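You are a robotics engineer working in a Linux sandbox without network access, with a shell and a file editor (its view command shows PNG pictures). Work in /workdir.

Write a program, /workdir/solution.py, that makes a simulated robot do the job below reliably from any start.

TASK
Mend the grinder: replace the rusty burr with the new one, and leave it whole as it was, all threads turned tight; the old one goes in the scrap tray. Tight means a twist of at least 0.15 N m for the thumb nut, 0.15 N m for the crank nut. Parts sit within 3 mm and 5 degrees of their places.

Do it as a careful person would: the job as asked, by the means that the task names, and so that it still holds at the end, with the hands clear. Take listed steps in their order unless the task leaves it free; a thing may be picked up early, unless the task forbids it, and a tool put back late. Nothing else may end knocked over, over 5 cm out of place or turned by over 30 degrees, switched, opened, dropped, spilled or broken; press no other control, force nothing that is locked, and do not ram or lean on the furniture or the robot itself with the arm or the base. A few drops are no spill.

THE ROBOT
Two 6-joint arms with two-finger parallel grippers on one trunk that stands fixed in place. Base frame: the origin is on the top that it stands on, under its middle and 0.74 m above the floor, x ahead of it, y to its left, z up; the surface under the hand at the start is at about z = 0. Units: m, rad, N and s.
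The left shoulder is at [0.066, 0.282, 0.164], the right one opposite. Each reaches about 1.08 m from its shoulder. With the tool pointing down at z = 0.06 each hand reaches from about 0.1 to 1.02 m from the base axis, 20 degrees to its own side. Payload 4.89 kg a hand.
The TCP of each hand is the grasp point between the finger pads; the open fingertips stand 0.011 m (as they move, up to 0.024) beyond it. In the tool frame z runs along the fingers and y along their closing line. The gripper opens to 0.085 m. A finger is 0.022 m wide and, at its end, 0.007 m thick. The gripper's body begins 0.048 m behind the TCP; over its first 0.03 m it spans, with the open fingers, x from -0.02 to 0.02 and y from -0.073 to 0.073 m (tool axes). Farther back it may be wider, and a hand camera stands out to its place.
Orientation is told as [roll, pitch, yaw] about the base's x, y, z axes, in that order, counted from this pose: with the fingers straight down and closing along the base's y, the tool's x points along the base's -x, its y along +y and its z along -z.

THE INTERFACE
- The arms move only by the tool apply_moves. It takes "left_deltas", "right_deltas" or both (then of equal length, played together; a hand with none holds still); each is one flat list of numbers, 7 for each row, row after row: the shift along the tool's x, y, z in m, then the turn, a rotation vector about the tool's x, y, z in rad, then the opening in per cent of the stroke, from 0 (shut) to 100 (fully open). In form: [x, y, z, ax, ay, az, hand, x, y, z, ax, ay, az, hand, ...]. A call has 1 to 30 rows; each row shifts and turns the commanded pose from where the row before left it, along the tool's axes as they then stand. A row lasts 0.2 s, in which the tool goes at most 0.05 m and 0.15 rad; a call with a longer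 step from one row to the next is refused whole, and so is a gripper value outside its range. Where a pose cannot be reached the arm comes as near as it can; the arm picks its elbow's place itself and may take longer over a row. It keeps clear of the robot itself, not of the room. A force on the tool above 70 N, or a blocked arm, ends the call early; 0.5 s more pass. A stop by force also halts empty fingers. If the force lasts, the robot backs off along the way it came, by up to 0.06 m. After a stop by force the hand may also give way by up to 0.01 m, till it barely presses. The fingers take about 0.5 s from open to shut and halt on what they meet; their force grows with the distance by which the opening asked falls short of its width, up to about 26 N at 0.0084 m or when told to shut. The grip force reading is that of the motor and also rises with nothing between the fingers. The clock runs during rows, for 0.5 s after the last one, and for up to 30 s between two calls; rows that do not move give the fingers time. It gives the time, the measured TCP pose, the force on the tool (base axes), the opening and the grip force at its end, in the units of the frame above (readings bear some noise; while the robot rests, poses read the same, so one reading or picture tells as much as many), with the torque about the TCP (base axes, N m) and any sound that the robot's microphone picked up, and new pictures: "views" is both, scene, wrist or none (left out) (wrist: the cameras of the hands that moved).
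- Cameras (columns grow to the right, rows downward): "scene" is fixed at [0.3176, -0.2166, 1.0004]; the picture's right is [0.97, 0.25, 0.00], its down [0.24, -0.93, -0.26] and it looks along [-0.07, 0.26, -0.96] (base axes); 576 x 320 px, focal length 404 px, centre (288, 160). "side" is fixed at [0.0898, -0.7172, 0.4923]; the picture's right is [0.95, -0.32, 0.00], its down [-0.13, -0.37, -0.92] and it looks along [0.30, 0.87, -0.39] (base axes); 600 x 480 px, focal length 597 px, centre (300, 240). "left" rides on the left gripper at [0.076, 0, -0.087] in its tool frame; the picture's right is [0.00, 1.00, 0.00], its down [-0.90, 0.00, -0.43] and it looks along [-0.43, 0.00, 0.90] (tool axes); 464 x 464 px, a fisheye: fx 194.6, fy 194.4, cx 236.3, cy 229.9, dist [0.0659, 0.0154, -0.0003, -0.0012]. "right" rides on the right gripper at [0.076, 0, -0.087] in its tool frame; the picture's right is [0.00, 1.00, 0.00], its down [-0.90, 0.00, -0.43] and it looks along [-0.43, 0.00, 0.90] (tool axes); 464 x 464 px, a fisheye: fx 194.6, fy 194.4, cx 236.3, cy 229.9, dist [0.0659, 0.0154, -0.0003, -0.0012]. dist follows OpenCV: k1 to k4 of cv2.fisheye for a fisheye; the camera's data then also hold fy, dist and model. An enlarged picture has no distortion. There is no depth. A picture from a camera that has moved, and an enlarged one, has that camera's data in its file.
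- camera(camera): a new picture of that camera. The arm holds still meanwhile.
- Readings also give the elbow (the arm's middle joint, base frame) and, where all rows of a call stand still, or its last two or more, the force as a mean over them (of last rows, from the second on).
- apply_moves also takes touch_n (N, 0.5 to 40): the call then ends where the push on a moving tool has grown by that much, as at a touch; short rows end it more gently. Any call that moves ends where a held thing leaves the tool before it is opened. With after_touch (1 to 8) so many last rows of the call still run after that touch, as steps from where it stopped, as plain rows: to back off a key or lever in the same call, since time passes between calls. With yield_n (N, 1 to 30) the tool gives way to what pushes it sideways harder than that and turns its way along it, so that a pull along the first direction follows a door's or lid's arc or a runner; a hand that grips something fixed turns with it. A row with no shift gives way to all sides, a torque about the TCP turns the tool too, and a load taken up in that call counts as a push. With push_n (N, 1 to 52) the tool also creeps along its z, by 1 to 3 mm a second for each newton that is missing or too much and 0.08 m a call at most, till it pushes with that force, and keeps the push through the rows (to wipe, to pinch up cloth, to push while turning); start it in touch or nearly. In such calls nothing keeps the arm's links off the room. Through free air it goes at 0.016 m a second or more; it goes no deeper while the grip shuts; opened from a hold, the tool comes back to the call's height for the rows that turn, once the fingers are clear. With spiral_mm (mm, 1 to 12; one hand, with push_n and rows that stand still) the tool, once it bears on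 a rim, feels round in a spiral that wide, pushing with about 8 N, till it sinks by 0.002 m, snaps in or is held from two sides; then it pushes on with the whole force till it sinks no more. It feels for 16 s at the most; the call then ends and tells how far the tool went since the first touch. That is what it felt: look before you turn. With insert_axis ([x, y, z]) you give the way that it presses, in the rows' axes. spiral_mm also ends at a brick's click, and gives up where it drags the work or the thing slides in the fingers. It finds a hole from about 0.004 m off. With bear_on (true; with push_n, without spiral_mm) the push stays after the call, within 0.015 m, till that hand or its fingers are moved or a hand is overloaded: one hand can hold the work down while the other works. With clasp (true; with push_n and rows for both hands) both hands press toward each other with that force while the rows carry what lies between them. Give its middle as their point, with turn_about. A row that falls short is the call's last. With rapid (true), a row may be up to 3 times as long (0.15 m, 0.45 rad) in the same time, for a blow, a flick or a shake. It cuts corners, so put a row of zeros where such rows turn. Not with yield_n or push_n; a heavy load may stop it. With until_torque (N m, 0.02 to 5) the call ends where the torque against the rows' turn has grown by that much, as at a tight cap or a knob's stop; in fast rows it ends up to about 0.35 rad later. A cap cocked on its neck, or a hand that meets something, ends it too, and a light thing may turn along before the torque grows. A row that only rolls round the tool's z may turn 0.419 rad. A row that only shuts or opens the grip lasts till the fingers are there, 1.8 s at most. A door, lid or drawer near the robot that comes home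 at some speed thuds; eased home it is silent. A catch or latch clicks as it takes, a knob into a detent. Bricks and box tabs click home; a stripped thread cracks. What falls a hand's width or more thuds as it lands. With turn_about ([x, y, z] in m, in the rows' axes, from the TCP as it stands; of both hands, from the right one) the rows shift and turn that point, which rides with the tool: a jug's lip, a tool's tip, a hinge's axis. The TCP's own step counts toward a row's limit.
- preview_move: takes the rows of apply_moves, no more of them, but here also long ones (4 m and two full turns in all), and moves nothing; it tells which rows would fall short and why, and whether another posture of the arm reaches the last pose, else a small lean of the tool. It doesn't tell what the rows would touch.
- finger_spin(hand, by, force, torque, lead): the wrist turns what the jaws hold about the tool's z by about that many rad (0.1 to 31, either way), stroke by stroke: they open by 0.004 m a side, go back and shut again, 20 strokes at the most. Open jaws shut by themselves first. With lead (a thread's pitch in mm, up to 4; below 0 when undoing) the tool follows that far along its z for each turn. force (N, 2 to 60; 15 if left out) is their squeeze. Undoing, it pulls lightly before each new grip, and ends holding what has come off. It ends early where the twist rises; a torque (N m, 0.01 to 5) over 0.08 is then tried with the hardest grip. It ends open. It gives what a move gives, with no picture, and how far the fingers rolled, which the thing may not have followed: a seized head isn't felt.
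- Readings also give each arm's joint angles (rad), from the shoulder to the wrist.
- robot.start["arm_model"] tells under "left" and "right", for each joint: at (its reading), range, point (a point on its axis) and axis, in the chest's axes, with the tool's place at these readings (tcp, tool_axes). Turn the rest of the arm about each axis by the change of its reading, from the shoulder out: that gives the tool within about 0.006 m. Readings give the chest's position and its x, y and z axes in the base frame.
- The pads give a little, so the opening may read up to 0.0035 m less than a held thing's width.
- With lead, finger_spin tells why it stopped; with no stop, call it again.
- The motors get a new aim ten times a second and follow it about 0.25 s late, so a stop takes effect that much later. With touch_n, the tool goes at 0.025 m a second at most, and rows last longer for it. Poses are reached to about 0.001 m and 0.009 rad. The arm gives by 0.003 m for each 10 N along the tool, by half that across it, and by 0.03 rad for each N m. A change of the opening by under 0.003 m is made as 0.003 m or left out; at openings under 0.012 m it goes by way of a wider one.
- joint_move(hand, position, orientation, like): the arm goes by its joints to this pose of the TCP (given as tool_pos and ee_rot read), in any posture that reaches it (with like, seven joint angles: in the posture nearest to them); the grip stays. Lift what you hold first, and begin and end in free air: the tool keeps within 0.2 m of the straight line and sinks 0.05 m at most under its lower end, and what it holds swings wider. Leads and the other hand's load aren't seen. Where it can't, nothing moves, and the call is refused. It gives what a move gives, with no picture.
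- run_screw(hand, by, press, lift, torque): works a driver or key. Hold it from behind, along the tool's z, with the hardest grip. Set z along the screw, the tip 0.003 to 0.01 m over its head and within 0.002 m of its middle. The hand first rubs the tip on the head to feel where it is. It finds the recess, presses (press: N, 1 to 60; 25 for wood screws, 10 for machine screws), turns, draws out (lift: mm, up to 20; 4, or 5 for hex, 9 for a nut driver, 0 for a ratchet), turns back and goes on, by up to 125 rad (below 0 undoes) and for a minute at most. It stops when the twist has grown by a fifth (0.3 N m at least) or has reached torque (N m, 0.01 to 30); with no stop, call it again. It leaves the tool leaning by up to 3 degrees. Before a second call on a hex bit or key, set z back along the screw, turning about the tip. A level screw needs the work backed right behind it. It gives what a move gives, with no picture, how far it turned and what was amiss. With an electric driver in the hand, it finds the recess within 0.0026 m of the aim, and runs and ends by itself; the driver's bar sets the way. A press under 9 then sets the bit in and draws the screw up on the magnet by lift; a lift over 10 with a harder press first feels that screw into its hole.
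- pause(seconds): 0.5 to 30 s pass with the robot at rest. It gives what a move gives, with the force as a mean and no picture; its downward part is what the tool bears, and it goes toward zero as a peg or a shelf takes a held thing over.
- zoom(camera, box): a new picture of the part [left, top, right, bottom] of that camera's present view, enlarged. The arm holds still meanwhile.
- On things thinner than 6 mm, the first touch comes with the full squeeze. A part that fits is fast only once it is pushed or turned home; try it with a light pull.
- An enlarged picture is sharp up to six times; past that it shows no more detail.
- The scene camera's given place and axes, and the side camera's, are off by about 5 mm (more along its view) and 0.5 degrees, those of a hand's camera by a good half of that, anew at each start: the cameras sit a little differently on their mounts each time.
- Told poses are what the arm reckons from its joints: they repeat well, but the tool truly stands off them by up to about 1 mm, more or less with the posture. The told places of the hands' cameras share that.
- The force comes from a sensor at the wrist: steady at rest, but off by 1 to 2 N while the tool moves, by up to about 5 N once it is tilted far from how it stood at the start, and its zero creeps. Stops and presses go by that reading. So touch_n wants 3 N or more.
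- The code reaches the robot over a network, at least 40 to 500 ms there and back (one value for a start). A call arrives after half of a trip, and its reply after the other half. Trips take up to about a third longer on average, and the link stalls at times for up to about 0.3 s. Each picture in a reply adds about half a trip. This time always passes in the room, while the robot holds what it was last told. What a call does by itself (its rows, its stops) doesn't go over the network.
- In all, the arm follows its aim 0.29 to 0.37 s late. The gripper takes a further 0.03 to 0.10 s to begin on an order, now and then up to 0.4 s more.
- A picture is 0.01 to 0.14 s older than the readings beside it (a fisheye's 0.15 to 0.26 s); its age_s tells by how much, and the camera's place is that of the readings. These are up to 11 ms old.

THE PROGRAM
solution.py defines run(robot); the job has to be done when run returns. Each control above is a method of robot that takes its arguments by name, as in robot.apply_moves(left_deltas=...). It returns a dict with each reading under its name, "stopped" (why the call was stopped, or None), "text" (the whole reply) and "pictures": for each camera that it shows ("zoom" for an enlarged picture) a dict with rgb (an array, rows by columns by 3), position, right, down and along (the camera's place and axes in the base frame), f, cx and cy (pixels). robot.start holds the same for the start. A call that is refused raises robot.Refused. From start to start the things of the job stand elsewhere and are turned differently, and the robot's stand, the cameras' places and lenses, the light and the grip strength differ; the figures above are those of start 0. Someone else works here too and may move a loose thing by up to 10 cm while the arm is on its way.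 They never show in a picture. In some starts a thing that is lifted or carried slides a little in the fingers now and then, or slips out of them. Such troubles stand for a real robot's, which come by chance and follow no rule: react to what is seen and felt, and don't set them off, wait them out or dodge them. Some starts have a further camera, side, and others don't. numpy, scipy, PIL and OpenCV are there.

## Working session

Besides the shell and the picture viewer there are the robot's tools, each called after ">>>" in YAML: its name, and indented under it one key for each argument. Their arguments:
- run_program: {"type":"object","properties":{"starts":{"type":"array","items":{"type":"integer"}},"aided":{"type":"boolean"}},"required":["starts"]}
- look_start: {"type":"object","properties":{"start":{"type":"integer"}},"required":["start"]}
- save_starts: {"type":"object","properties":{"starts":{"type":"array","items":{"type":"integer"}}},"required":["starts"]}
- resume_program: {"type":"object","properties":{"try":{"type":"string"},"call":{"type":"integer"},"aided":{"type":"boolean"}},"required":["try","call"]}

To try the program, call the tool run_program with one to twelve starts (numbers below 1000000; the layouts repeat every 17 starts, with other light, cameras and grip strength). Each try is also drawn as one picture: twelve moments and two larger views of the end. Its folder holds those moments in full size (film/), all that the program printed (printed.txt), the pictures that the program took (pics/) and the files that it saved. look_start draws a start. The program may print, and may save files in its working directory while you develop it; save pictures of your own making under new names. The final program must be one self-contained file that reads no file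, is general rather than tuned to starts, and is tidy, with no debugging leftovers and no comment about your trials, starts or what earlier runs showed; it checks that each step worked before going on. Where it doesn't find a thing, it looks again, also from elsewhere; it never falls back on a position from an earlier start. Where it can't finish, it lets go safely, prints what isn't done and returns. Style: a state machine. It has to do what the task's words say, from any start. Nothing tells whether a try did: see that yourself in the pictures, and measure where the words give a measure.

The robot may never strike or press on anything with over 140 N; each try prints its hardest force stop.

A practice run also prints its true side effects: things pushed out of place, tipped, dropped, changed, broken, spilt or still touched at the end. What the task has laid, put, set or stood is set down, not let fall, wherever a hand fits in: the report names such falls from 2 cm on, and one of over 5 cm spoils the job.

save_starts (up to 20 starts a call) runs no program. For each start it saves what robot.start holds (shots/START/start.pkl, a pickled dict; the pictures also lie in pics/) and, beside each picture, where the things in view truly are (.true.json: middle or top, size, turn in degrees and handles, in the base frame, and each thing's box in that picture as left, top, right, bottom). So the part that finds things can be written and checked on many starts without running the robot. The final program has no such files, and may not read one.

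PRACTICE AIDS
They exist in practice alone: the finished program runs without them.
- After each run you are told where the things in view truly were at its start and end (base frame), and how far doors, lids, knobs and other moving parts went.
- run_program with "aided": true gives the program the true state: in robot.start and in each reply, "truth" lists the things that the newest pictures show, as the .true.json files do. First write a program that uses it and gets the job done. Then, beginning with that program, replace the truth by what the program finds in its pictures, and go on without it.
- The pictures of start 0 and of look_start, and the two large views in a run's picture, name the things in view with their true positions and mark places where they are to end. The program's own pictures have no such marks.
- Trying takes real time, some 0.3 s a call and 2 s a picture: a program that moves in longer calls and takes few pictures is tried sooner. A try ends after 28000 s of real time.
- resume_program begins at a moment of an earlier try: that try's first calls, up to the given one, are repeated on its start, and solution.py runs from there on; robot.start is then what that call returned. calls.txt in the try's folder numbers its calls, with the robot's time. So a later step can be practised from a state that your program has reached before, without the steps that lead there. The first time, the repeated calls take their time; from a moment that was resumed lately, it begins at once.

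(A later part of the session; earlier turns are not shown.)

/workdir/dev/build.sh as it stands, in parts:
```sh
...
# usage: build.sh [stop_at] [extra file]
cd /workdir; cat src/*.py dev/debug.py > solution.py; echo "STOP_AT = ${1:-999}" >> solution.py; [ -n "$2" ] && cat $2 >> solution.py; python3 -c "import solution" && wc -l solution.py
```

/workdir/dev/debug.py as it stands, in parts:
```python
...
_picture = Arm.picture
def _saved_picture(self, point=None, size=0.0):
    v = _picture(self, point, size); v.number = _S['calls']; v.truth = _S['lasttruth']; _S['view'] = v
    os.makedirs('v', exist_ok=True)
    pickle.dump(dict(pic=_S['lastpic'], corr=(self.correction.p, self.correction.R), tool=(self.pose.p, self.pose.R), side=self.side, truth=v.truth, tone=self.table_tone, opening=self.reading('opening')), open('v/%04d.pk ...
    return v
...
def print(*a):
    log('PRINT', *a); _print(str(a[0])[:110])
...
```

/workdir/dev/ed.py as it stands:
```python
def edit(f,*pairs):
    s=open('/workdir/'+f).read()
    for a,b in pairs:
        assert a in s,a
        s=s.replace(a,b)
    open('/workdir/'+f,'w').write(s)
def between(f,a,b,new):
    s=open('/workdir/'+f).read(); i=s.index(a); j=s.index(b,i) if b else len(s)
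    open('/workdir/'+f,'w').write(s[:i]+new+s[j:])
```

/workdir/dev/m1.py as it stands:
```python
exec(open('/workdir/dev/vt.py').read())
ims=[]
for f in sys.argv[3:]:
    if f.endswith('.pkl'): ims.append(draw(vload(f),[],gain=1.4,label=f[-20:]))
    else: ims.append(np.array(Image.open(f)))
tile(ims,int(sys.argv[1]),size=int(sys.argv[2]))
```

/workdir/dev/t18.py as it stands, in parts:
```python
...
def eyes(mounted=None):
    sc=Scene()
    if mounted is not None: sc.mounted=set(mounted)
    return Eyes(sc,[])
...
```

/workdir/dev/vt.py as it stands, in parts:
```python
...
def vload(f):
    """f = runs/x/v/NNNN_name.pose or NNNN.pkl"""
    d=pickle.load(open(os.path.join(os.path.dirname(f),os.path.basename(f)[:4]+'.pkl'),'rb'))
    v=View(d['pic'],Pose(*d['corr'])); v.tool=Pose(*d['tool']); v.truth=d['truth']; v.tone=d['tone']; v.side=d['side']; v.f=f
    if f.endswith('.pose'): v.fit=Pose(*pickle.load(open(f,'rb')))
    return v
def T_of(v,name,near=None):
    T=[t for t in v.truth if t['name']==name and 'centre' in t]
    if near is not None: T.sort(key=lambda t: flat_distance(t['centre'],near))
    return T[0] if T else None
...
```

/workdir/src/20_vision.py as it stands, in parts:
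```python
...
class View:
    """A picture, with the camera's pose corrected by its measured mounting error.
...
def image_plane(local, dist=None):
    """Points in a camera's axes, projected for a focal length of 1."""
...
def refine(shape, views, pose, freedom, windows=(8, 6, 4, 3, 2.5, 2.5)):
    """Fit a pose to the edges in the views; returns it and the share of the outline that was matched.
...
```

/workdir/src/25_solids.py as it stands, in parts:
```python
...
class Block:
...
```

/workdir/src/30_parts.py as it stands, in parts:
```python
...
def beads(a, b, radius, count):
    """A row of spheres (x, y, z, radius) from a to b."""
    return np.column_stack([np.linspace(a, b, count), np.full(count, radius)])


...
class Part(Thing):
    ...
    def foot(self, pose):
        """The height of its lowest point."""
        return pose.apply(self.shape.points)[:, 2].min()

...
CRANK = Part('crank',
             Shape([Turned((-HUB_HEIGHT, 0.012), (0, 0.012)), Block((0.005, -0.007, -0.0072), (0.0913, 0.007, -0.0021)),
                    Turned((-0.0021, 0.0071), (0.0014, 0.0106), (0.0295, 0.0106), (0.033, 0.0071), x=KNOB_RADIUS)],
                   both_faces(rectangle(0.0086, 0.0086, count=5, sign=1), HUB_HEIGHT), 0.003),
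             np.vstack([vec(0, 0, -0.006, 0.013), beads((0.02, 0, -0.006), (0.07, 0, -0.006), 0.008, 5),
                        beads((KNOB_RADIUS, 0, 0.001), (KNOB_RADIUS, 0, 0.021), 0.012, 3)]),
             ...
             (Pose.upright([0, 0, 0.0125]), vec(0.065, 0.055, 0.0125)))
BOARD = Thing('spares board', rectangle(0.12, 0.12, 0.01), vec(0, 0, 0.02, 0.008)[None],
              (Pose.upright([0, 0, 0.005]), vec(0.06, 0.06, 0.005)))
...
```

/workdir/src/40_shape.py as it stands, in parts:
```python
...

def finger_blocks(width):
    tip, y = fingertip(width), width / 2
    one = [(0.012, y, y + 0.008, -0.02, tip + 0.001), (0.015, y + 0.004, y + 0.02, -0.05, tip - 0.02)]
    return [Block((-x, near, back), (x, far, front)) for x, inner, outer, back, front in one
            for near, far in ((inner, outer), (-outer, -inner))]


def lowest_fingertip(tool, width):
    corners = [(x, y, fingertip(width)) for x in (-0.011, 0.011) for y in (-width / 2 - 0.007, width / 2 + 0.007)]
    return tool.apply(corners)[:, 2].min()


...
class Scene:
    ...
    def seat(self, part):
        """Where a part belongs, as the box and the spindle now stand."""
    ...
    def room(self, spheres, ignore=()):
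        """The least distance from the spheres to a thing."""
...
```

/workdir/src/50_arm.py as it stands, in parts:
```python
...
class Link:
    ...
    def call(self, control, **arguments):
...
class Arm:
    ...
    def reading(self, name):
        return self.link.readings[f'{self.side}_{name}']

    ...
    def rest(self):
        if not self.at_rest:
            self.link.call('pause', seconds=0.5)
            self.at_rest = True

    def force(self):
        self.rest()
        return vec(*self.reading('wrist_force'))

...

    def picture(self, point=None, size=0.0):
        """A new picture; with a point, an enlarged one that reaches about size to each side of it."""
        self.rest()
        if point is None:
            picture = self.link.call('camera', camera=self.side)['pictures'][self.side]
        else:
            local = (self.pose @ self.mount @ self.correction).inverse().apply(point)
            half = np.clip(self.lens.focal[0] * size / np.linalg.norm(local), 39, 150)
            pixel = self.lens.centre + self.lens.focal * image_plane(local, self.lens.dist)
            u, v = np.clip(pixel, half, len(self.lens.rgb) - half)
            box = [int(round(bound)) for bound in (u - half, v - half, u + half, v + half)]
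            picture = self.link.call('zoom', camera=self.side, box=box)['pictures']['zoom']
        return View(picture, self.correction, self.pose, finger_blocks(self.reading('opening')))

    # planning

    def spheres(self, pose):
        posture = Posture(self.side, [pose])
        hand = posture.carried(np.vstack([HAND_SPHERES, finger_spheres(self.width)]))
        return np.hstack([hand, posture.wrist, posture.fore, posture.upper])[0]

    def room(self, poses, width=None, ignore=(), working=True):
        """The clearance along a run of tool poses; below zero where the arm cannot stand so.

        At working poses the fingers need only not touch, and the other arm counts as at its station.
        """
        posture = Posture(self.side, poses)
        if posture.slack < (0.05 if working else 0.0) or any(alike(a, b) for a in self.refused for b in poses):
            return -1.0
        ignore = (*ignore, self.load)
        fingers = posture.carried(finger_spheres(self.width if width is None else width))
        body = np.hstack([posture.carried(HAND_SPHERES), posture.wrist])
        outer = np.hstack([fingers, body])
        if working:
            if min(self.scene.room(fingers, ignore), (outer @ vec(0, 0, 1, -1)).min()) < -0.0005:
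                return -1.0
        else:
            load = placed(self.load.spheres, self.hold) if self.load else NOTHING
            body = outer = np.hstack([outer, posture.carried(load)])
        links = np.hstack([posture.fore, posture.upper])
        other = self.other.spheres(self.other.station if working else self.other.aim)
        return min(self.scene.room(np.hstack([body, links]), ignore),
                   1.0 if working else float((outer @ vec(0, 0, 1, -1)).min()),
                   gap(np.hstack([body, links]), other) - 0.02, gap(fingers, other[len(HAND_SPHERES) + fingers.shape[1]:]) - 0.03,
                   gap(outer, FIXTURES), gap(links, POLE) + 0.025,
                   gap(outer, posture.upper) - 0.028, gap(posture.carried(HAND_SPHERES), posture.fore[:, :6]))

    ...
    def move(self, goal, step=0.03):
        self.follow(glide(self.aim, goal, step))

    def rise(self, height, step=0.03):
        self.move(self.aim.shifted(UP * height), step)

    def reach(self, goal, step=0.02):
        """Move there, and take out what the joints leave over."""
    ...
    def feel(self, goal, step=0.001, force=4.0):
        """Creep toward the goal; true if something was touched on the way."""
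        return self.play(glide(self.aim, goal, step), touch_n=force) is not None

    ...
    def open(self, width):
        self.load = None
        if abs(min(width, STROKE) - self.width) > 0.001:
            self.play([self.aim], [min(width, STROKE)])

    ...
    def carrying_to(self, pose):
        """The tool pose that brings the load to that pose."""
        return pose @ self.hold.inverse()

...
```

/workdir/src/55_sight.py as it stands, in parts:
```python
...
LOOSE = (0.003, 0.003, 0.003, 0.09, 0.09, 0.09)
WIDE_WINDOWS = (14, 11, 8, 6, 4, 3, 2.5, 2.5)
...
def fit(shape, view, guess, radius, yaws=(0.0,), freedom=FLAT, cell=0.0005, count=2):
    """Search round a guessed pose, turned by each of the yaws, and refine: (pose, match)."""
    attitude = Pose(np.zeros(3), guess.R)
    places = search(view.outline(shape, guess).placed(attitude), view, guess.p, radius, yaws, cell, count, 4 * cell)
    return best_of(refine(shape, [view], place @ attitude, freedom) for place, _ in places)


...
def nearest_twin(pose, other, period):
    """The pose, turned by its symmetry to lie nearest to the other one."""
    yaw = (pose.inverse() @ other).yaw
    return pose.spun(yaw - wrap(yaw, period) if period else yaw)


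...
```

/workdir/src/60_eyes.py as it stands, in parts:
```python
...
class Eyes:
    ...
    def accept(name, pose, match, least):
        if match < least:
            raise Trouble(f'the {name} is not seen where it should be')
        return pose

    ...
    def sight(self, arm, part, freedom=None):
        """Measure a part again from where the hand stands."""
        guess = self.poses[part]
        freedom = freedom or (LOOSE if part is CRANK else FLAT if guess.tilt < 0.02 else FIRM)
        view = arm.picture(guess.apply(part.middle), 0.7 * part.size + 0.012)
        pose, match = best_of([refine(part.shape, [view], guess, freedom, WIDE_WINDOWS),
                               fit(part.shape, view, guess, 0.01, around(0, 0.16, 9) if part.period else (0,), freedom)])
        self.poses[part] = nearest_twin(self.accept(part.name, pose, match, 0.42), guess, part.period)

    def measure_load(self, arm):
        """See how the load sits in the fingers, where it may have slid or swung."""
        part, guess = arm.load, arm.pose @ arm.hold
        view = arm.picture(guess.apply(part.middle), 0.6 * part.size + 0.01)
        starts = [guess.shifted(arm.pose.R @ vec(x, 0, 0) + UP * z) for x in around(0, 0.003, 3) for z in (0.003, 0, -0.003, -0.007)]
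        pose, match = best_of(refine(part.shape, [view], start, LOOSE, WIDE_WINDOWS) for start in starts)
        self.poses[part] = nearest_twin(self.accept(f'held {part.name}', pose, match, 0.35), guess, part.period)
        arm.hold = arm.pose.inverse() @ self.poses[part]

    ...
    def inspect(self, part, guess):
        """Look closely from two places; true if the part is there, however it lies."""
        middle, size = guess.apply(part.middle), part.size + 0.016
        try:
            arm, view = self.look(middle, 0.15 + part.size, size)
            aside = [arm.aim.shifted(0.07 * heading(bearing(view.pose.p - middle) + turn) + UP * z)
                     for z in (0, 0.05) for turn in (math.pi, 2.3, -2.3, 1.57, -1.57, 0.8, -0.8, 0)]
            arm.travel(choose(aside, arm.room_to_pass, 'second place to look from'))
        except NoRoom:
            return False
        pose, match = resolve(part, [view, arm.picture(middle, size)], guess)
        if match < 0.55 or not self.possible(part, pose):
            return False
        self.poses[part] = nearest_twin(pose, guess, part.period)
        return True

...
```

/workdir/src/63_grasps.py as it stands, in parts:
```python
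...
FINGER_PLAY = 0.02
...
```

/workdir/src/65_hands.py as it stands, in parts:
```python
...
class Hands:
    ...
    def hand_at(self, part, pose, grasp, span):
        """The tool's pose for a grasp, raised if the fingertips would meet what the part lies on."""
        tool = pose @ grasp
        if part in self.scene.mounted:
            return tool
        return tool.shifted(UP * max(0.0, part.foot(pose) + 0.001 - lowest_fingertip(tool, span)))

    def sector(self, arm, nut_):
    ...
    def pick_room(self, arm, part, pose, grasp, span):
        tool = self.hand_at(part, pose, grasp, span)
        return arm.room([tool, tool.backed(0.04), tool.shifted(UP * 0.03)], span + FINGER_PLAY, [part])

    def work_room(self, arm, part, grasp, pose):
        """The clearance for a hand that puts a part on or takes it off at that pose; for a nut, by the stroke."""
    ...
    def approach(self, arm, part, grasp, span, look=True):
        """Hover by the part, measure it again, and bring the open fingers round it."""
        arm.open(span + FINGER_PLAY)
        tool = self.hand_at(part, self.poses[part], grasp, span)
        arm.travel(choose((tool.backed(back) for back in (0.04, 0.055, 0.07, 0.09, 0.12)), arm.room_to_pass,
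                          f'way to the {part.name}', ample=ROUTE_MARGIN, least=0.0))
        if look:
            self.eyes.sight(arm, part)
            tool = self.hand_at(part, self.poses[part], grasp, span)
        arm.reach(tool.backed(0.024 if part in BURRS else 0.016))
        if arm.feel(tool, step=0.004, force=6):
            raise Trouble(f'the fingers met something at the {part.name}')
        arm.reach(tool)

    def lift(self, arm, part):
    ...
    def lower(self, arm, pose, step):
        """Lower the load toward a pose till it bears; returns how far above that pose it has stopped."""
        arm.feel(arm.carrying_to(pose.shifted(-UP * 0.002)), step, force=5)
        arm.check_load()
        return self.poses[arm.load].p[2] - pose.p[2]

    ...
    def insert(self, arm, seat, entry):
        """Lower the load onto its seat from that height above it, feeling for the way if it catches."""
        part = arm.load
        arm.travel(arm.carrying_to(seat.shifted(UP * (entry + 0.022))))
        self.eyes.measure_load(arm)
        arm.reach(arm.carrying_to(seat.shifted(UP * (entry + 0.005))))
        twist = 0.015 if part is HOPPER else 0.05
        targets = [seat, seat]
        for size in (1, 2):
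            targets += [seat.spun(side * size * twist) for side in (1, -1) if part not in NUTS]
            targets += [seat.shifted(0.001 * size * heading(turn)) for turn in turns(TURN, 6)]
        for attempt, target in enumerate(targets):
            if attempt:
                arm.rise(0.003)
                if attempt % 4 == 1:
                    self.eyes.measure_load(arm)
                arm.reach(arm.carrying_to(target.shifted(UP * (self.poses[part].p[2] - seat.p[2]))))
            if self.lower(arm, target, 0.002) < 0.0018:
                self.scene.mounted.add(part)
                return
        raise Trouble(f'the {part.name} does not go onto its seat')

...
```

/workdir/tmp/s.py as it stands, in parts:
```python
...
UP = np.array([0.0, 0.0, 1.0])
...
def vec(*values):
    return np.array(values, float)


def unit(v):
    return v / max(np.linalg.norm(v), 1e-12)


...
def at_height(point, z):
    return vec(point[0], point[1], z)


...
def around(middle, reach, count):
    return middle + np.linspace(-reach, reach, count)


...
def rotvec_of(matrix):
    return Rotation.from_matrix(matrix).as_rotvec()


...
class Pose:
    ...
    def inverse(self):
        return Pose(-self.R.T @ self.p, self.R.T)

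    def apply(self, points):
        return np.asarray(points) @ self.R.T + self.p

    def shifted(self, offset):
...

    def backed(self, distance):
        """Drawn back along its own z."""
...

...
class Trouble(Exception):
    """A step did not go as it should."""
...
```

```bash
cd /workdir && sed -n '694,704p' runs/022_start8/trace.txt | cut -c1-175; echo; grep -v "stroke\|mounting" runs/022_start10/log.txt | cut -c1-150 | awk '/PUT_ON new burr/{p=1} p' | sed 's/STOP.SOUND stopped in //; s/: the force on the tool changed by as much \[\]//' | head -95
```

```text
694 zoom {'camera': 'left', 'box': [191, 200, 269, 278]} t=0.0  ['5.78 times; it has an f, cx and cy of its own']
695 apply_moves {'left_deltas': 1} t=1127.2 l [0.2163, 0.2711, 0.0497] [0.573, 0.611, 0.07] F[-0.4, -2.0, 2.6] T[-0.02, -0.24, -0.2] w0.0555 q0.407 | r [0.4196, -0.3804, 0.400
696 pause {'seconds': 0.5} t=1128.3 l [0.2164, 0.271, 0.0498] [0.572, 0.611, 0.068] F[-0.3, -2.0, 2.7] T[-0.01, -0.23, -0.19] w0.0555 q0.407 | r [0.4196, -0.3804, 0.4005] [-0.
697 apply_moves {'left_deltas': 1} t=1129.3 l [0.2165, 0.271, 0.0483] [0.565, 0.618, 0.073] F[-0.7, -1.6, 2.0] T[0.0, -0.23, -0.17] w0.0555 q0.401 | r [0.4196, -0.3804, 0.4005
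698 pause {'seconds': 0.5} t=1130.5 l [0.2165, 0.271, 0.0483] [0.565, 0.618, 0.073] F[-0.8, -1.9, 2.1] T[0.02, -0.24, -0.21] w0.0555 q0.401 | r [0.4196, -0.3804, 0.4005] [-0.0
699 apply_moves {'left_deltas': 1} t=1131.4 l [0.2173, 0.2717, 0.0481] [0.582, 0.616, 0.082] F[-0.5, -2.0, 2.6] T[-0.01, -0.25, -0.21] w0.0555 q0.412 | r [0.4196, -0.3804, 0.4
700 pause {'seconds': 0.5} t=1132.6 l [0.2173, 0.2717, 0.0481] [0.582, 0.616, 0.082] F[-0.6, -2.0, 2.9] T[-0.03, -0.28, -0.21] w0.0555 q0.412 | r [0.4196, -0.3804, 0.4005] [-0
701 apply_moves {'left_deltas': 1} t=1133.5 l [0.2171, 0.2718, 0.0494] [0.572, 0.611, 0.077] F[-0.5, -1.7, 2.2] T[-0.01, -0.23, -0.19] w0.0555 q0.408 | r [0.4196, -0.3804, 0.4
702 apply_moves {'left_deltas': 6, 'touch_n': 6} t=1135.7 l [0.2058, 0.2831, 0.0346] [0.572, 0.611, 0.077] F[-1.5, -1.3, 3.2] T[-0.04, -0.25, -0.21] w0.0555 q0.396 | r [0.4196
703 apply_moves {'left_deltas': 1} t=1136.9 l [0.206, 0.2831, 0.035] [0.571, 0.613, 0.077] F[-1.0, -1.2, 3.9] T[-0.01, -0.26, -0.24] w0.0676 q0.396 | r [0.4196, -0.3804, 0.400
704 apply_moves {'left_deltas': 12, 'touch_n': 12} t=1140.0 l [0.2371, 0.2524, 0.0757] [0.572, 0.611, 0.077] F[-0.8, -1.7, 1.7] T[0.01, -0.2, -0.2] w0.0676 q0.426 | r [0.4196,

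[516 891s] ===== 9 PUT_ON new burr
[520 901s] box m=0.72 [328.9  37.6   0.1] yaw 133.6 tilt 0.0 d=[-0.2  0.7  0.1] | T [0.329, 0.037, 0.053] -91.0 0
[523 904s] spindle m=0.94 [328.2  37.6 209. ] yaw -52.1 tilt 0.0 d=[ 0.  -0.3  0. ] | T [0.328, 0.037, 0.137] -52.0 0
[529 912s] resolve new burr m=0.67 [367.3 309.2  25.2] yaw 99.7 tilt 0.9 d=[-0.2 -0.2  0.1] | T [0.368, 0.309, 0.025] -80.0 0
[533 923s] new burr m=0.72 [367.5 309.4  24.7] yaw 10.0 tilt 0.9 d=[ 0.2  0.2 -0.5] | T [0.368, 0.309, 0.025] -80.0 0
[541 932s]    row 6 (left hand)
[541 932s] PRINT PUT_ON: the fingers met something at the new burr
[541 932s] ===== 10 RECOVER new burr
[547 943s] box m=0.76 [328.8  37.9   0.1] yaw 133.6 tilt 0.0 d=[-0.1  0.3  0.1] | T [0.329, 0.037, 0.053] -91.0 0
[547 943s] ===== 11 SEARCH new burr
[553 951s] resolve new burr m=0.69 [367.7 310.4  25.1] yaw 100.3 tilt 0.6  | T [0.368, 0.31, 0.025] -80.0 0
[553 951s] ===== 12 PUT_ON new burr
[556 960s] box m=0.74 [328.5  37.6   0. ] yaw 133.6 tilt 0.0 d=[-0.3 -0.3  0. ] | T [0.329, 0.037, 0.053] -91.0 0
[559 963s] spindle m=0.98 [328.2  37.5 209. ] yaw -51.9 tilt 0.0 d=[ 0.4 -0.1  0. ] | T [0.328, 0.037, 0.137] -52.0 0
[565 972s] resolve new burr m=0.68 [367.5 310.4  25.2] yaw 100.1 tilt 0.4 d=[-0.2 -0.1  0.1] | T [0.368, 0.31, 0.025] -80.0 0
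[569 982s] new burr m=0.71 [367.8 310.3  24.6] yaw 10.2 tilt 0.4 d=[ 0.3 -0.1 -0.6] | T [0.368, 0.31, 0.025] -80.0 0
[588 1006s] held new burr m=0.83 [330.3  37.1 246.6] yaw 130.1 tilt 0.8 d=[-2.3 -2.   1. ] | T [0.33, 0.037, 0.247] 40.0 1
[598 1028s]    row 2 (left hand)
[598 1028s]   lower -> 0.0 mm
[602 1032s] new burr m=0.69 [328.2  36.2 105.8] yaw 127.7 tilt 1.0 d=[-0.1 -0.1 -1.2] | T [0.328, 0.036, 0.107] 38.0 0
[602 1032s] ===== 13 PUT_ON hopper
[605 1037s] box m=0.74 [329.   37.5   0.1] yaw 133.6 tilt 0.0 d=[ 0.4 -0.1  0.1] | T [0.329, 0.037, 0.053] -91.0 0
[608 1040s] spindle m=0.96 [328.5  36.9 209. ] yaw -52.0 tilt 0.0 d=[-0.2 -0.5  0. ] | T [0.329, 0.037, 0.137] -52.0 0
[612 1047s] hopper m=0.77 [150.2 124.7  45.4] yaw 103.5 tilt 0.0 d=[-0.  -0.4  0.4] | T [0.15, 0.124, 0.045] -77.0 0
[632 1072s] held hopper m=0.79 [329.3  38.1 276.7] yaw 133.5 tilt 0.4 d=[0.5 0.6 0.2] | T [0.329, 0.037, 0.276] -47.0 0
[642 1094s]    row 4 (left hand)
[642 1094s]   lower -> 0.3 mm
[646 1098s] hopper m=0.77 [328.6  37.  133.4] yaw 133.3 tilt 0.3 d=[-0.7  0.6  0.2] | T [0.329, 0.036, 0.133] -47.0 0
[646 1098s] ===== 14 FIT_THUMB_NUT first thumb nut
[649 1102s] box m=0.70 [328.7  36.9   0.3] yaw 133.4 tilt 0.1 d=[-0.2 -0.5  0.3] | T [0.329, 0.037, 0.053] -91.0 0
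[652 1108s] screw of the first thumb nut m=0.68 [272.3  96.9 106. ] yaw -0.0 tilt 0.0  
[656 1114s] first thumb nut m=0.77 [224.9 174.1   6.9] yaw 89.4 tilt 0.0 d=[-0.  -0.1 -0.1] | T [0.225, 0.174, 0.007] 126.0 0
[671 1132s] held first thumb nut m=0.77 [272.8  96.9 134.9] yaw 73.7 tilt 0.3 d=[0.1 0.4 0.3] | T [0.273, 0.097, 0.135] 111.0 0
[679 1141s]    row 7 (left hand)
[679 1141s]   lower -> -0.0 mm
[839 1369s] first thumb nut m=0.90 [270.1  97.6 101.2] yaw -0.0 tilt 0.1 d=[-1.6  0.4  0.2] | T [0.27, 0.097, 0.101] 88.0 0
[839 1369s] ===== 15 FIT_THUMB_NUT second thumb nut
[842 1373s] box m=0.78 [327.1  37.7   0.3] yaw 133.6 tilt 0.0 d=[-1.6  0.7  0.3] | T [0.327, 0.038, 0.053] -91.0 0
[846 1383s] screw of the second thumb nut m=0.87 [384.1 -21.2 106. ] yaw -0.0 tilt 0.0  
[850 1388s] second thumb nut m=0.81 [ 274.9 -125.1    7. ] yaw 0.0 tilt 0.0 d=[-0.1 -0.1 -0. ] | T [0.275, -0.125, 0.007] 28.0 0
[870 1413s] held second thumb nut m=0.81 [383.1 -20.5 134.7] yaw 133.2 tilt 0.7 d=[-0.4 -0.  -0.1] | T [0.383, -0.021, 0.135] 161.0 0
[878 1423s]    row 7 (right hand): the force on the tool changed by as muc []
[878 1423s]   lower -> -0.2 mm
[1030 1648s] second thumb nut m=0.85 [382.6 -23.  101.2] yaw -0.0 tilt 0.6 d=[-1.3 -1.3  0.2] | T [0.382, -0.023, 0.101] 144.0 0
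[1030 1648s] ===== 16 PUT_ON crank
[1034 1660s] box m=0.80 [326.4  36.7   0.3] yaw 132.7 tilt 0.0 d=[-0.7 -1.   0.3] | T [0.326, 0.037, 0.053] -92.0 0
[1037 1663s] spindle m=0.96 [326.1  36.8 209. ] yaw -52.8 tilt 0.0 d=[0.2 0.7 0. ] | T [0.326, 0.037, 0.137] -53.0 0
[1041 1670s] crank m=0.72 [470.  154.2  18.7] yaw -86.5 tilt 3.7 d=[ 0.4 -0.5 -1. ] | T [0.47, 0.154, 0.02] -87.0 3
[1061 1694s] held crank m=0.47 [350.4   2.6 252.7] yaw -52.9 tilt 2.6 d=[ 0.2 -0.9 -1.6] | T [0.35, 0.002, 0.254] -53.0 1
[1069 1705s]    row 14 (left hand): the force on the tool changed by as muc []
[1069 1705s]   lower -> 7.3 mm
[1072 1707s] held crank m=0.54 [351.4   3.1 216.1] yaw -52.6 tilt 0.6 d=[ 0.7 -0.4 -1.7] | T [0.35, 0.003, 0.218] -52.0 2
[1080 1715s]    row 4 (left hand)
[1080 1715s]   lower -> 7.3 mm
[1084 1720s]    row 4 (left hand)
[1084 1720s]   lower -> 7.1 mm
[1090 1726s]    row 4 (left hand)
[1090 1726s]   lower -> 7.0 mm
[1099 1736s]    row 5 (left hand)
[1099 1736s]   lower -> 6.8 mm
[1102 1738s] held crank m=0.54 [351.2   4.4 218.2] yaw -52.8 tilt 1.1 d=[-0.7  0.7  2.2] | T [0.351, 0.004, 0.219] -53.0 2
[1110 1747s]    row 5 (left hand)
[1110 1747s]   lower -> 7.2 mm
[1118 1755s]    row 4 (left hand)
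[1118 1755s]   lower -> 9.2 mm
[1122 1760s]    row 5 (left hand)
[1122 1760s]   lower -> 8.0 mm
[1131 1769s]    row 5 (left hand)
[1131 1769s]   lower -> 7.4 mm
[1134 1771s] held crank m=0.53 [352.2   2.5 216.1] yaw -53.0 tilt 0.9 d=[ 0.7 -0.8 -1.6] | T [0.351, 0.003, 0.218] -53.0 2
[1142 1780s]    row 4 (left hand)
[1142 1780s]   lower -> 5.6 mm
[1151 1789s]    row 3 (left hand)
[1151 1789s]   lower -> 7.7 mm
[1159 1798s]    row 5 (left hand)
[1159 1798s]   lower -> 7.4 mm
[1168 1807s]    row 5 (left hand)
[1168 1807s]   lower -> 6.4 mm
[1171 1809s] held crank m=0.55 [353.7   2.8 214.7] yaw -52.7 tilt 1.6 d=[-0.2 -0.4 -0.8] | T [0.352, 0.004, 0.219] -53.0 2
[1179 1818s]    row 4 (left hand)
[1179 1818s]   lower -> 6.8 mm
[1188 1827s]    row 4 (left hand)
[1188 1827s]   lower -> 7.0 mm
[1197 1836s]    row 5 (left hand)
[1197 1836s]   lower -> 6.8 mm
[1206 1846s]    row 5 (left hand)
[1206 1846s]   lower -> 4.9 mm
[1209 1848s] held crank m=0.54 [349.5   2.9 217.3] yaw -52.7 tilt 1.7 d=[0.1 0.1 1.1] | T [0.349, 0.003, 0.219] -53.0 2
[1217 1856s]    row 4 (left hand)
[1217 1856s]   lower -> 7.3 mm
[1217 1856s] PRINT PUT_ON: the crank does not go onto its seat
[1217 1856s] ===== 17 RECOVER crank
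[1223 1868s] held crank m=0.47 [422.8 175.3  37.6] yaw -172.0 tilt 3.2 d=[-0.8 -0.9 -1.5] | T [0.425, 0.175, 0.041] -172.0 2
[1231 1878s]   lower -> -1.7 mm
[1235 1881s] crank m=0.62 [427.6 173.7  18.8] yaw -169.0 tilt 2.6 d=[ 2.6  1.2 -1.8] | T [0.428, 0.173, 0.02] -169.0 3
```

```bash
cd /workdir && sed -n '1062,1070p;1078,1084p' runs/022_start10/trace.txt | cut -c1-150; python3 dev/m1.py 3 460 runs/022_start8/v/0171_held_crank.jpg runs/022_start10/v/1061_held_crank.jpg runs/022_start10/v/1072_held_crank.jpg runs/020_start13/v/1007_held_crank.jpg runs/022_start8/v/0150_crank.jpg runs/022_start10/v/1041_crank.jpg;  grep -v "stroke\|mounting" runs/022_start10/log.txt | cut -c1-150 | awk '/17 RECOVER/{p=1} p' | sed 's/STOP.SOUND stopped in //; s/: the force on the tool changed by as much \[\]//' | sed -n 5,32p
```

```text
1062 apply_moves {'left_deltas': 1} t=1695.1 l [0.3415, 0.0134, 0.2406] [0.037, 0.033, -0.913] F[0.6, 0.2, -0.2] T[-0.02, 0.12, -0.01] w0.014 q-0.201 
1063 pause {'seconds': 0.5} t=1696.2 l [0.3416, 0.0136, 0.2406] [0.037, 0.033, -0.913] F[0.8, 0.2, 0.0] T[-0.03, 0.14, 0.0] w0.014 q-0.201 | r [0.4236
1064 apply_moves {'left_deltas': 1} t=1697.2 l [0.3416, 0.0135, 0.2414] [0.037, 0.035, -0.922] F[1.1, 0.4, -0.3] T[-0.06, 0.18, 0.01] w0.014 q-0.209 |
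1065 pause {'seconds': 0.5} t=1698.2 l [0.3416, 0.0135, 0.2414] [0.037, 0.035, -0.922] F[1.1, 0.4, -0.3] T[-0.04, 0.18, 0.0] w0.014 q-0.209 | r [0.423
1066 apply_moves {'left_deltas': 1} t=1699.2 l [0.342, 0.0146, 0.241] [0.028, 0.03, -0.922] F[0.7, 0.5, -0.5] T[-0.06, 0.12, 0.0] w0.014 q-0.216 | r [
1067 pause {'seconds': 0.5} t=1700.2 l [0.342, 0.0147, 0.241] [0.028, 0.03, -0.922] F[0.6, 0.6, -0.2] T[-0.08, 0.11, 0.01] w0.014 q-0.216 | r [0.4236,
1068 apply_moves {'left_deltas': 1} t=1701.2 l [0.3421, 0.0148, 0.2414] [0.037, 0.035, -0.913] F[0.6, 0.2, -0.7] T[-0.01, 0.11, 0.0] w0.014 q-0.202 | 
1069 apply_moves {'left_deltas': 16, 'touch_n': 5} t=1704.7 l [0.3425, 0.0137, 0.2201] [0.035, 0.035, -0.913] F[0.5, 0.1, -0.5] T[-0.03, 0.08, -0.01] 
1070 apply_moves {'left_deltas': 1} t=1705.6 l [0.3415, 0.0142, 0.2227] [0.037, 0.035, -0.913] F[0.7, -0.3, -1.1] T[0.03, 0.11, -0.02] w0.014 q-0.202 
1078 pause {'seconds': 0.5} t=1713.1 l [0.3415, 0.0142, 0.2222] [0.031, 0.045, -0.922] F[2.7, -4.3, -0.4] T[-0.15, 0.1, 0.02] w0.014 q-0.211 | r [0.42
1079 apply_moves {'left_deltas': 1} t=1714.1 l [0.3416, 0.0142, 0.2222] [0.039, 0.045, -0.911] F[2.9, -4.3, -0.2] T[-0.11, 0.07, 0.01] w0.014 q-0.199 
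1080 apply_moves {'left_deltas': 6, 'touch_n': 5} t=1715.4 l [0.3423, 0.0144, 0.2214] [0.039, 0.047, -0.911] F[2.8, -3.7, -0.8] T[-0.16, 0.05, 0.0] w0
1081 apply_moves {'left_deltas': 1} t=1716.4 l [0.3424, 0.0149, 0.2235] [0.038, 0.043, -0.911] F[4.0, -4.2, -2.2] T[-0.18, 0.02, 0.0] w0.014 q-0.201 |
1082 apply_moves {'left_deltas': 1} t=1717.3 l [0.3429, 0.0154, 0.2234] [0.037, 0.047, -0.869] F[4.7, -2.9, -0.1] T[-0.11, -0.02, -0.05] w0.014 q-0.16
1083 pause {'seconds': 0.5} t=1718.4 l [0.3428, 0.0153, 0.2234] [0.035, 0.047, -0.869] F[4.8, -3.2, -0.1] T[-0.1, 0.05, -0.04] w0.014 q-0.162 | r [0.4
1084 apply_moves {'left_deltas': 6, 'touch_n': 5} t=1719.7 l [0.3427, 0.0154, 0.2212] [0.037, 0.044, -0.871] F[4.2, -1.6, 0.5] T[-0.11, 0.06, -0.04] w
[1238 1888s] box m=0.78 [325.   37.2   0.3] yaw 132.0 tilt 0.0 d=[-1.4  0.5  0.3] | T [0.325, 0.037, 0.053] -93.0 0
[1238 1888s] ===== 18 PUT_ON crank
[1241 1891s] box m=0.75 [324.7  37.    0.4] yaw 132.0 tilt 0.0 d=[-0.3 -0.2  0.4] | T [0.325, 0.037, 0.053] -93.0 0
[1244 1894s] spindle m=0.82 [325.   37.1 209. ] yaw -59.6 tilt 0.0 d=[ 0.5 -0.1  0. ] | T [0.325, 0.037, 0.137] -60.0 0
[1248 1900s] crank m=0.65 [427.6 173.6  18.4] yaw -169.0 tilt 3.3 d=[ 0.1 -0.1  0.1] | T [0.428, 0.173, 0.02] -169.0 3
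[1256 1911s]    row 4 (left hand)
[1256 1911s] PRINT PUT_ON: the fingers met something at the crank
[1256 1911s] ===== 19 RECOVER crank
[1262 1921s] box m=0.74 [325.1  37.2   0.3] yaw 132.0 tilt 0.0 d=[0.3 0.2 0.3] | T [0.325, 0.037, 0.053] -93.0 0
[1262 1921s] ===== 20 SEARCH crank
[1268 1929s] resolve crank m=0.80 [428.5 174.2  21.1] yaw -169.3 tilt 2.3  | T [0.428, 0.173, 0.02] -169.0 3
[1268 1929s] ===== 21 PUT_ON crank
[1268 1929s]    cpu 13
[1271 1945s] box m=0.74 [325.1  37.4   0.4] yaw 132.0 tilt 0.1 d=[0.  0.1 0.4] | T [0.325, 0.037, 0.053] -93.0 0
[1274 1949s] spindle m=0.86 [324.8  37.2 209.1] yaw -60.1 tilt 0.0 d=[-0.6 -0.2  0.1] | T [0.325, 0.037, 0.137] -60.0 0
[1278 1955s] crank m=0.65 [427.9 173.7  19. ] yaw -168.9 tilt 3.7 d=[-0.4 -0.3 -1. ] | T [0.428, 0.173, 0.02] -169.0 3
[1281 1960s]    row 4 (left hand)
[1281 1960s] PRINT PUT_ON: the fingers met something at the crank
[1281 1960s] ===== 22 RECOVER crank
[1287 1971s] box m=0.77 [324.8  37.1   0.3] yaw 132.0 tilt 0.0 d=[-0.3 -0.3  0.3] | T [0.325, 0.037, 0.053] -93.0 0
[1287 1971s] ===== 23 SEARCH crank
[1293 1978s] resolve crank m=0.81 [428.5 174.1  19.8] yaw -169.1 tilt 3.0  | T [0.428, 0.173, 0.02] -169.0 3
[1293 1978s] ===== 24 PUT_ON crank
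[1293 1978s]    cpu 13
[1296 1996s] box m=0.76 [325.1  36.9   0.3] yaw 132.0 tilt 0.0 d=[ 0.3 -0.2  0.3] | T [0.325, 0.037, 0.053] -93.0 0
[1299 1999s] spindle m=0.86 [324.9  37.  209.1] yaw -60.3 tilt 0.0 d=[0.1 0.2 0.1] | T [0.325, 0.037, 0.137] -60.0 0
[1303 2005s] crank m=0.60 [427.8 173.6  18.8] yaw -168.9 tilt 3.8 d=[-0.6 -0.4 -0.5] | T [0.428, 0.173, 0.02] -169.0 3
[1310 2015s]    row 4 (left hand)
```

View /workdir/tmp/a.png

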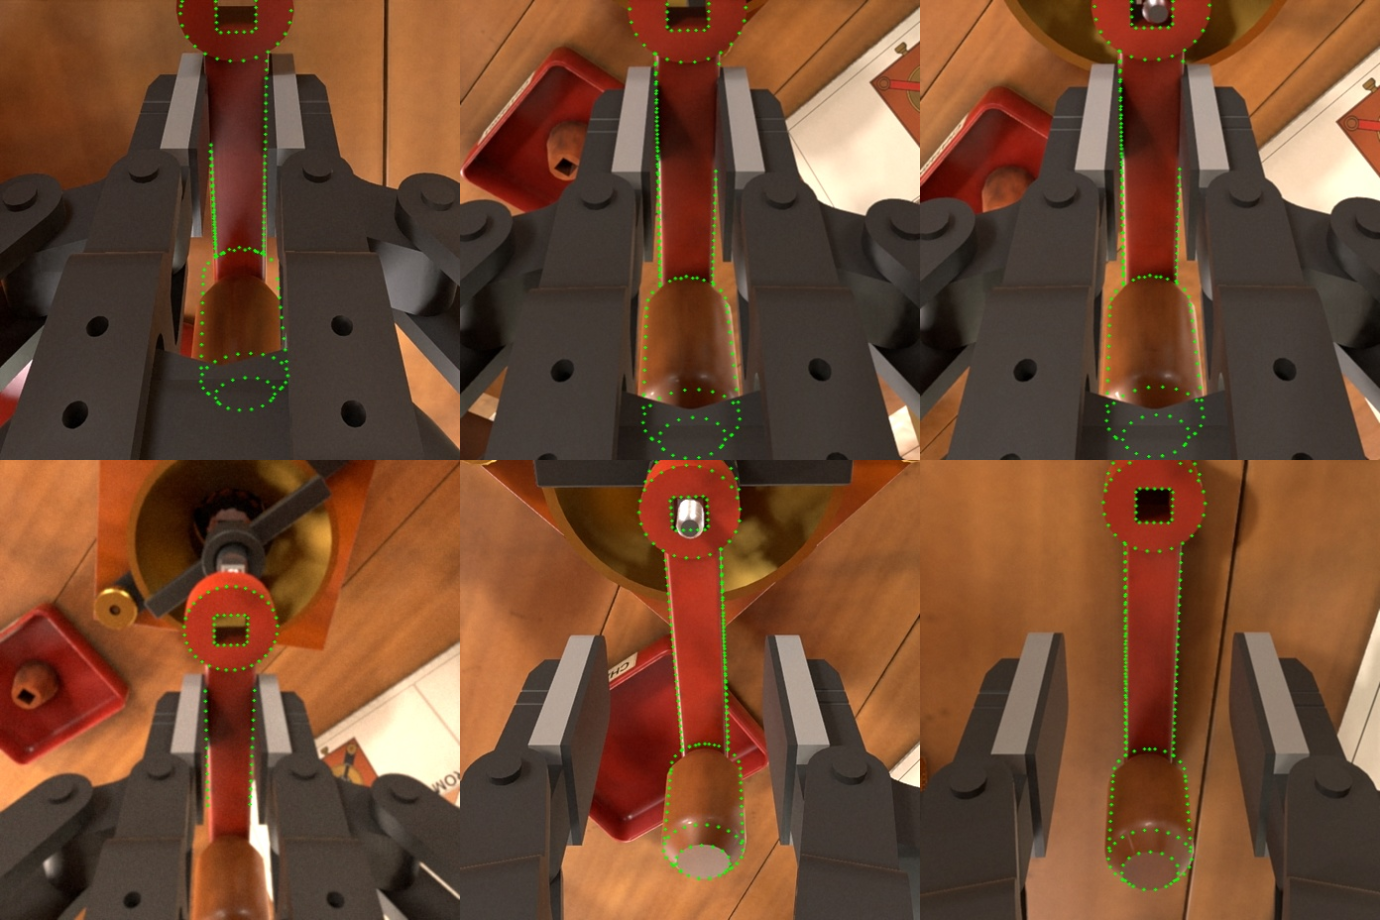

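```bash
cd /workdir && python3 - <<'EOF'
exec(open('dev/ed.py').read())
between('src/50_arm.py',"    def picture(self, point=None","    # planning",'''    def picture(self, points=None, margin=0.0):
        """A new picture; with points, an enlarged one that shows them with about that margin."""
        self.rest()
        if points is None:
            picture = self.link.call('camera', camera=self.side)['pictures'][self.side]
        else:
            local = (self.pose @ self.mount @ self.correction).inverse().apply(np.atleast_2d(points))
            pixels = self.lens.centre + self.lens.focal * image_plane(local, self.lens.dist)
            half = np.ptp(pixels, axis=0).max() / 2 + self.lens.focal[0] * margin / np.linalg.norm(local.mean(0))
            half = np.clip(half, 39, 150)
            u, v = np.clip((pixels.min(0) + pixels.max(0)) / 2, half, len(self.lens.rgb) - half)
            box = [int(round(bound)) for bound in (u - half, v - half, u + half, v + half)]
            picture = self.link.call('zoom', camera=self.side, box=box)['pictures']['zoom']
        return View(picture, self.correction, self.pose, gripper_blocks(self.reading('opening')))

''')
edit('src/50_arm.py',("if min(self.scene.room(fingers, ignore), (outer @ vec(0, 0, 1, -1)).min()) < -0.0005:","if self.scene.room(fingers, ignore) < 0.001 or (outer @ vec(0, 0, 1, -1)).min() < -0.0005:"))
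edit('src/40_shape.py',("def finger_blocks(width):","def gripper_blocks(width):"),
("""    return [Block((-x, near, back), (x, far, front)) for x, inner, outer, back, front in one
            for near, far in ((inner, outer), (-outer, -inner))]""","""    fingers = [Block((-x, near, back), (x, far, front)) for x, inner, outer, back, front in one
               for near, far in ((inner, outer), (-outer, -inner))]
    return fingers + [Block((-0.02, -0.04, -0.2), (0.02, 0.04, -0.048))]"""))
edit('src/63_grasps.py',("finger_blocks","gripper_blocks"))
edit('src/30_parts.py',("vec(0, 0, 0.02, 0.008)[None]","beads((0, 0, 0.012), (0, 0, 0.022), 0.008, 3)"))
edit('src/60_eyes.py',("view = arm.picture(guess.apply(part.middle), 0.7 * part.size + 0.012)","view = arm.picture(guess.apply(part.shape.points), 0.012)"),
("view = arm.picture(guess.apply(part.middle), 0.6 * part.size + 0.01)","view = arm.picture(guess.apply(part.shape.points), 0.008)"),
("""        self.poses[part] = nearest_twin(self.accept(part.name, pose, match, 0.42), guess, part.period)
""","""        self.note(part, self.accept(part.name, pose, match, 0.42), guess, view)

    def note(self, part, pose, guess, view):
        \"\"\"Keep a part's pose; one that is about on the table is slid along the line of sight to rest on it.\"\"\"
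        if part.foot(pose) < 0.003:
            ray = view.pose.p - pose.apply(part.middle)
            pose = pose.shifted(-part.foot(pose) * ray / ray[2])
        self.poses[part] = nearest_twin(pose, guess, part.period)
"""),
("""        self.poses[part] = nearest_twin(pose, guess, part.period)
        return True""","""        self.note(part, pose, guess, view)
        return True"""))
edit('src/65_hands.py',("""        return tool.shifted(UP * max(0.0, part.foot(pose) + 0.001 - lowest_fingertip(tool, span)))
""","""        lowest = min(lowest_fingertip(tool, span) - 0.001, lowest_fingertip(tool, span + FINGER_PLAY) - 0.002)
        return tool.shifted(UP * max(0.0, part.foot(pose) - lowest))
"""),
("""        tool = self.hand_at(part, pose, grasp, span)
        return arm.room([tool, tool.backed""","""        tool = self.hand_at(part, pose, grasp, span)
        if math.dist(tool.p, (pose @ grasp).p) > 0.005:
            return -1.0
        return arm.room([tool, tool.backed"""),
("""        if arm.feel(tool, step=0.004, force=6):
            raise Trouble(f'the fingers met something at the {part.name}')
        arm.reach(tool)
""","""        if not arm.feel(tool, step=0.004, force=6):
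            arm.reach(tool)
        elif math.dist(arm.pose.p, tool.p) < 0.003:
            arm.move(arm.aim.backed(0.002))
        else:
            raise Trouble(f'the fingers met something at the {part.name}')
"""),
("""        for attempt, target in enumerate(targets):
            if attempt:
                arm.rise(0.003)
                if attempt % 4 == 1:
                    self.eyes.measure_load(arm)
                arm.reach(arm.carrying_to(target.shifted(UP * (self.poses[part].p[2] - seat.p[2]))))
            if self.lower(arm, target, 0.002) < 0.0018:
                self.scene.mounted.add(part)
                return
""","""        unloaded, nudge = arm.force(), np.zeros(3)
        for attempt, target in enumerate(targets):
            if attempt:
                arm.rise(0.003)
                if attempt % 4 == 1:
                    self.eyes.measure_load(arm)
                arm.reach(arm.carrying_to(target.shifted(nudge + UP * (self.poses[part].p[2] - seat.p[2]))))
                push = at_height(arm.force() - unloaded, 0)
                if np.linalg.norm(push) > 2.5:
                    nudge = nudge + 0.0015 * unit(push)
                    arm.move(arm.aim.shifted(0.0015 * unit(push)))
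            if self.lower(arm, target.shifted(nudge), 0.002) < 0.0018:
                self.scene.mounted.add(part)
                return
"""))
edit('dev/debug.py',("def _saved_picture(self, point=None, size=0.0):","def _saved_picture(self, point=None, size=0.0):"))
EOF
sed -i 's/finger_blocks/gripper_blocks/' dev/t13.py; cat > dev/t24.py <<'EOF'
exec(open('/workdir/dev/vt.py').read())
E=[]
for f in sorted(glob.glob('runs/0[12]*/v/????_held_crank.pose')):
    v=vload(f)
    if not v.truth or '/022' in f: continue
    v.screens=gripper_blocks(.0139); T=T_of(v,'grinder crank')
    if not T: continue
    starts=[v.fit.shifted(v.tool.R@vec(x,0,0)+UP*z) for x in around(0,.003,3) for z in (.003,0,-.003,-.007)]
    F=sorted([refine(CRANK.shape,[v],s,LOOSE,WIDE_WINDOWS) for s in starts],key=lambda r:-r[1]); q,m=F[0]
    d=q.inverse()@v.fit
    print(f[5:-16],'m %.2f %.2f'%(m,F[5][1]),'mid-T',((q.apply(vec(.042,0,.0098))-T['centre'])@q.R*1000).round(1),'tilt %.1f/%d'%(math.degrees(q.tilt),T['tilt']),'old-new',(d.p*1000).round(1),np.degrees(rotvec_of(d.R)).round(1))
EOF
OMP_NUM_THREADS=1 python3 dev/t24.py; grep -h "insert crank \[" runs/01[4-9]*/log.txt runs/020*/log.txt | cut -c1-90
```

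```text
013_start2/v/0168 m 0.75 0.70 mid-T [ 0.4  0.2 -2.2] tilt 2.0/1 old-new [-0.2 -0.   0.3] [-0.4 -1.5 -0.1]
014_start13/v/0172 m 0.68 0.64 mid-T [ 1.4 -0.1 -3.9] tilt 1.8/2 old-new [-0.5  0.   1. ] [-0.6 -1.5  0.2]
014_start2/v/0173 m 0.72 0.65 mid-T [ 0.5 -0.3 -1.4] tilt 0.3/0 old-new [-0.2  0.   0.4] [-0.9  0.1 -0. ]
014_start7/v/0174 m 0.78 0.75 mid-T [-0.4  0.7 -1.6] tilt 0.4/0 old-new [-0.3  0.   0.6] [ 0.2  0.6 -0.1]
017_start11/v/0166 m 0.67 0.65 mid-T [ 0.5  1.3 -0.3] tilt 1.1/1 old-new [ 0.1  0.  -0.1] [-0.1  0.1 -1. ]
017_start11/v/0207 m 0.75 0.72 mid-T [ 0.6  0.3 -1.7] tilt 2.6/1 old-new [-0.2  0.   0.7] [ 1.   0.1 -0.1]
017_start3/v/0175 m 0.73 0.70 mid-T [-0.1  0.7 -1.4] tilt 1.5/1 old-new [-0.3  0.   0.4] [-0.2 -1.9 -0.2]
017_start3/v/0211 m 0.79 0.77 mid-T [-0.   0.2 -1.3] tilt 3.1/2 old-new [-0.1 -0.   0.1] [ 0.3 -0.8 -0. ]
017_start6/v/0160 m 0.71 0.66 mid-T [ 0.2 -0.9 -1.3] tilt 2.0/2 old-new [-0.2  0.   0.5] [-0.1 -0.4  1.8]
017_start6/v/0201 m 0.78 0.77 mid-T [ 0.3  0.1 -0.4] tilt 1.5/0 old-new [ 0.1 -0.  -0.2] [-0.8 -0.2  0.1]
017_start8/v/0168 m 0.82 0.79 mid-T [-0.3  0.2 -1.6] tilt 0.7/1 old-new [ 0.1 -0.  -0.1] [-0.4  0.7 -0.2]
017_start8/v/0209 m 0.82 0.77 mid-T [ 0.2  0.5 -1.5] tilt 0.4/0 old-new [ 0. -0. -0.] [-0.2  1.  -0.1]
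020_start10/v/0165 m 0.76 0.74 mid-T [ 0.5 -0.6 -1.8] tilt 1.3/1 old-new [-0.4  0.   1. ] [-1.3 -0.3 -0.1]
020_start12/v/0167 m 0.81 0.80 mid-T [ 1.1  0.1 -0.9] tilt 4.4/6 old-new [-0.3  0.1  0.6] [ 0.  -0.2 -0.2]
020_start13/v/0168 m 0.71 0.68 mid-T [ 2.  -1.5 -6.2] tilt 2.5/2 old-new [-1.3  0.2  3.8] [-1.  -0.1 -0.2]
020_start13/v/1007 m 0.72 0.63 mid-T [-0.1 -0.3 -2. ] tilt 3.2/2 old-new [-0.4  0.   0.8] [ 1.7  1.5 -0.1]
020_start16/v/0169 m 0.77 0.74 mid-T [ 1.3  0.5 -1.2] tilt 1.1/0 old-new [-0.4 -0.1  0.7] [ 0.  -0.9 -0. ]
020_start16/v/1162 m 0.85 0.83 mid-T [ 0.8 -0.  -0.1] tilt 0.9/1 old-new [-0.1 -0.   0.4] [0.5 0.7 0. ]
020_start2/v/0173 m 0.75 0.66 mid-T [-0.4  0.5 -1.1] tilt 0.4/1 old-new [-0.  -0.   0.1] [-0.   0.7 -0. ]
020_start3/v/0175 m 0.76 0.75 mid-T [-0.1  1.2  0.1] tilt 1.5/1 old-new [-0.  -0.   0.1] [ 0.8  0.3 -0. ]
020_start6/v/0174 m 0.76 0.72 mid-T [ 0.7  0.5 -2.7] tilt 1.0/0 old-new [-0.3 -0.   0.4] [-0.  -1.5  0.2]
020_start7/v/0165 m 0.72 0.62 mid-T [-0.5  0.1 -0.6] tilt 1.0/1 old-new [-0.3  0.   0.7] [ 1.2  1.8 -0.1]
[215 411s] insert crank [0. 0. 0.] 0.0002 [-0.5 -0.1  0.7] [0.09, 0.03, 0.04]
[220 400s] insert crank [0. 0. 0.] 0.0001 [-0.5 -0.2  0.9] [0.03, -0.05, -0.02]
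[210 363s] insert crank [0. 0. 0.] 0.0002 [-0.6 -0.2  0.8] [0.09, 0.02, -0.03]
[218 367s] insert crank [0. 0. 0.] -0.0004 [-0.6 -0.1 -0.3] [-0.05, -0.1, 0.01]
[1016 1688s] insert crank [0. 0. 0.] -0.0013 [0.8 0.3 0.8] [-0.03, 0.03, -0.01]
[1171 2080s] insert crank [0. 0. 0.] 0.0001 [ 0.   0.  -0.1] [-0.01, 0.07, 0.0]
```

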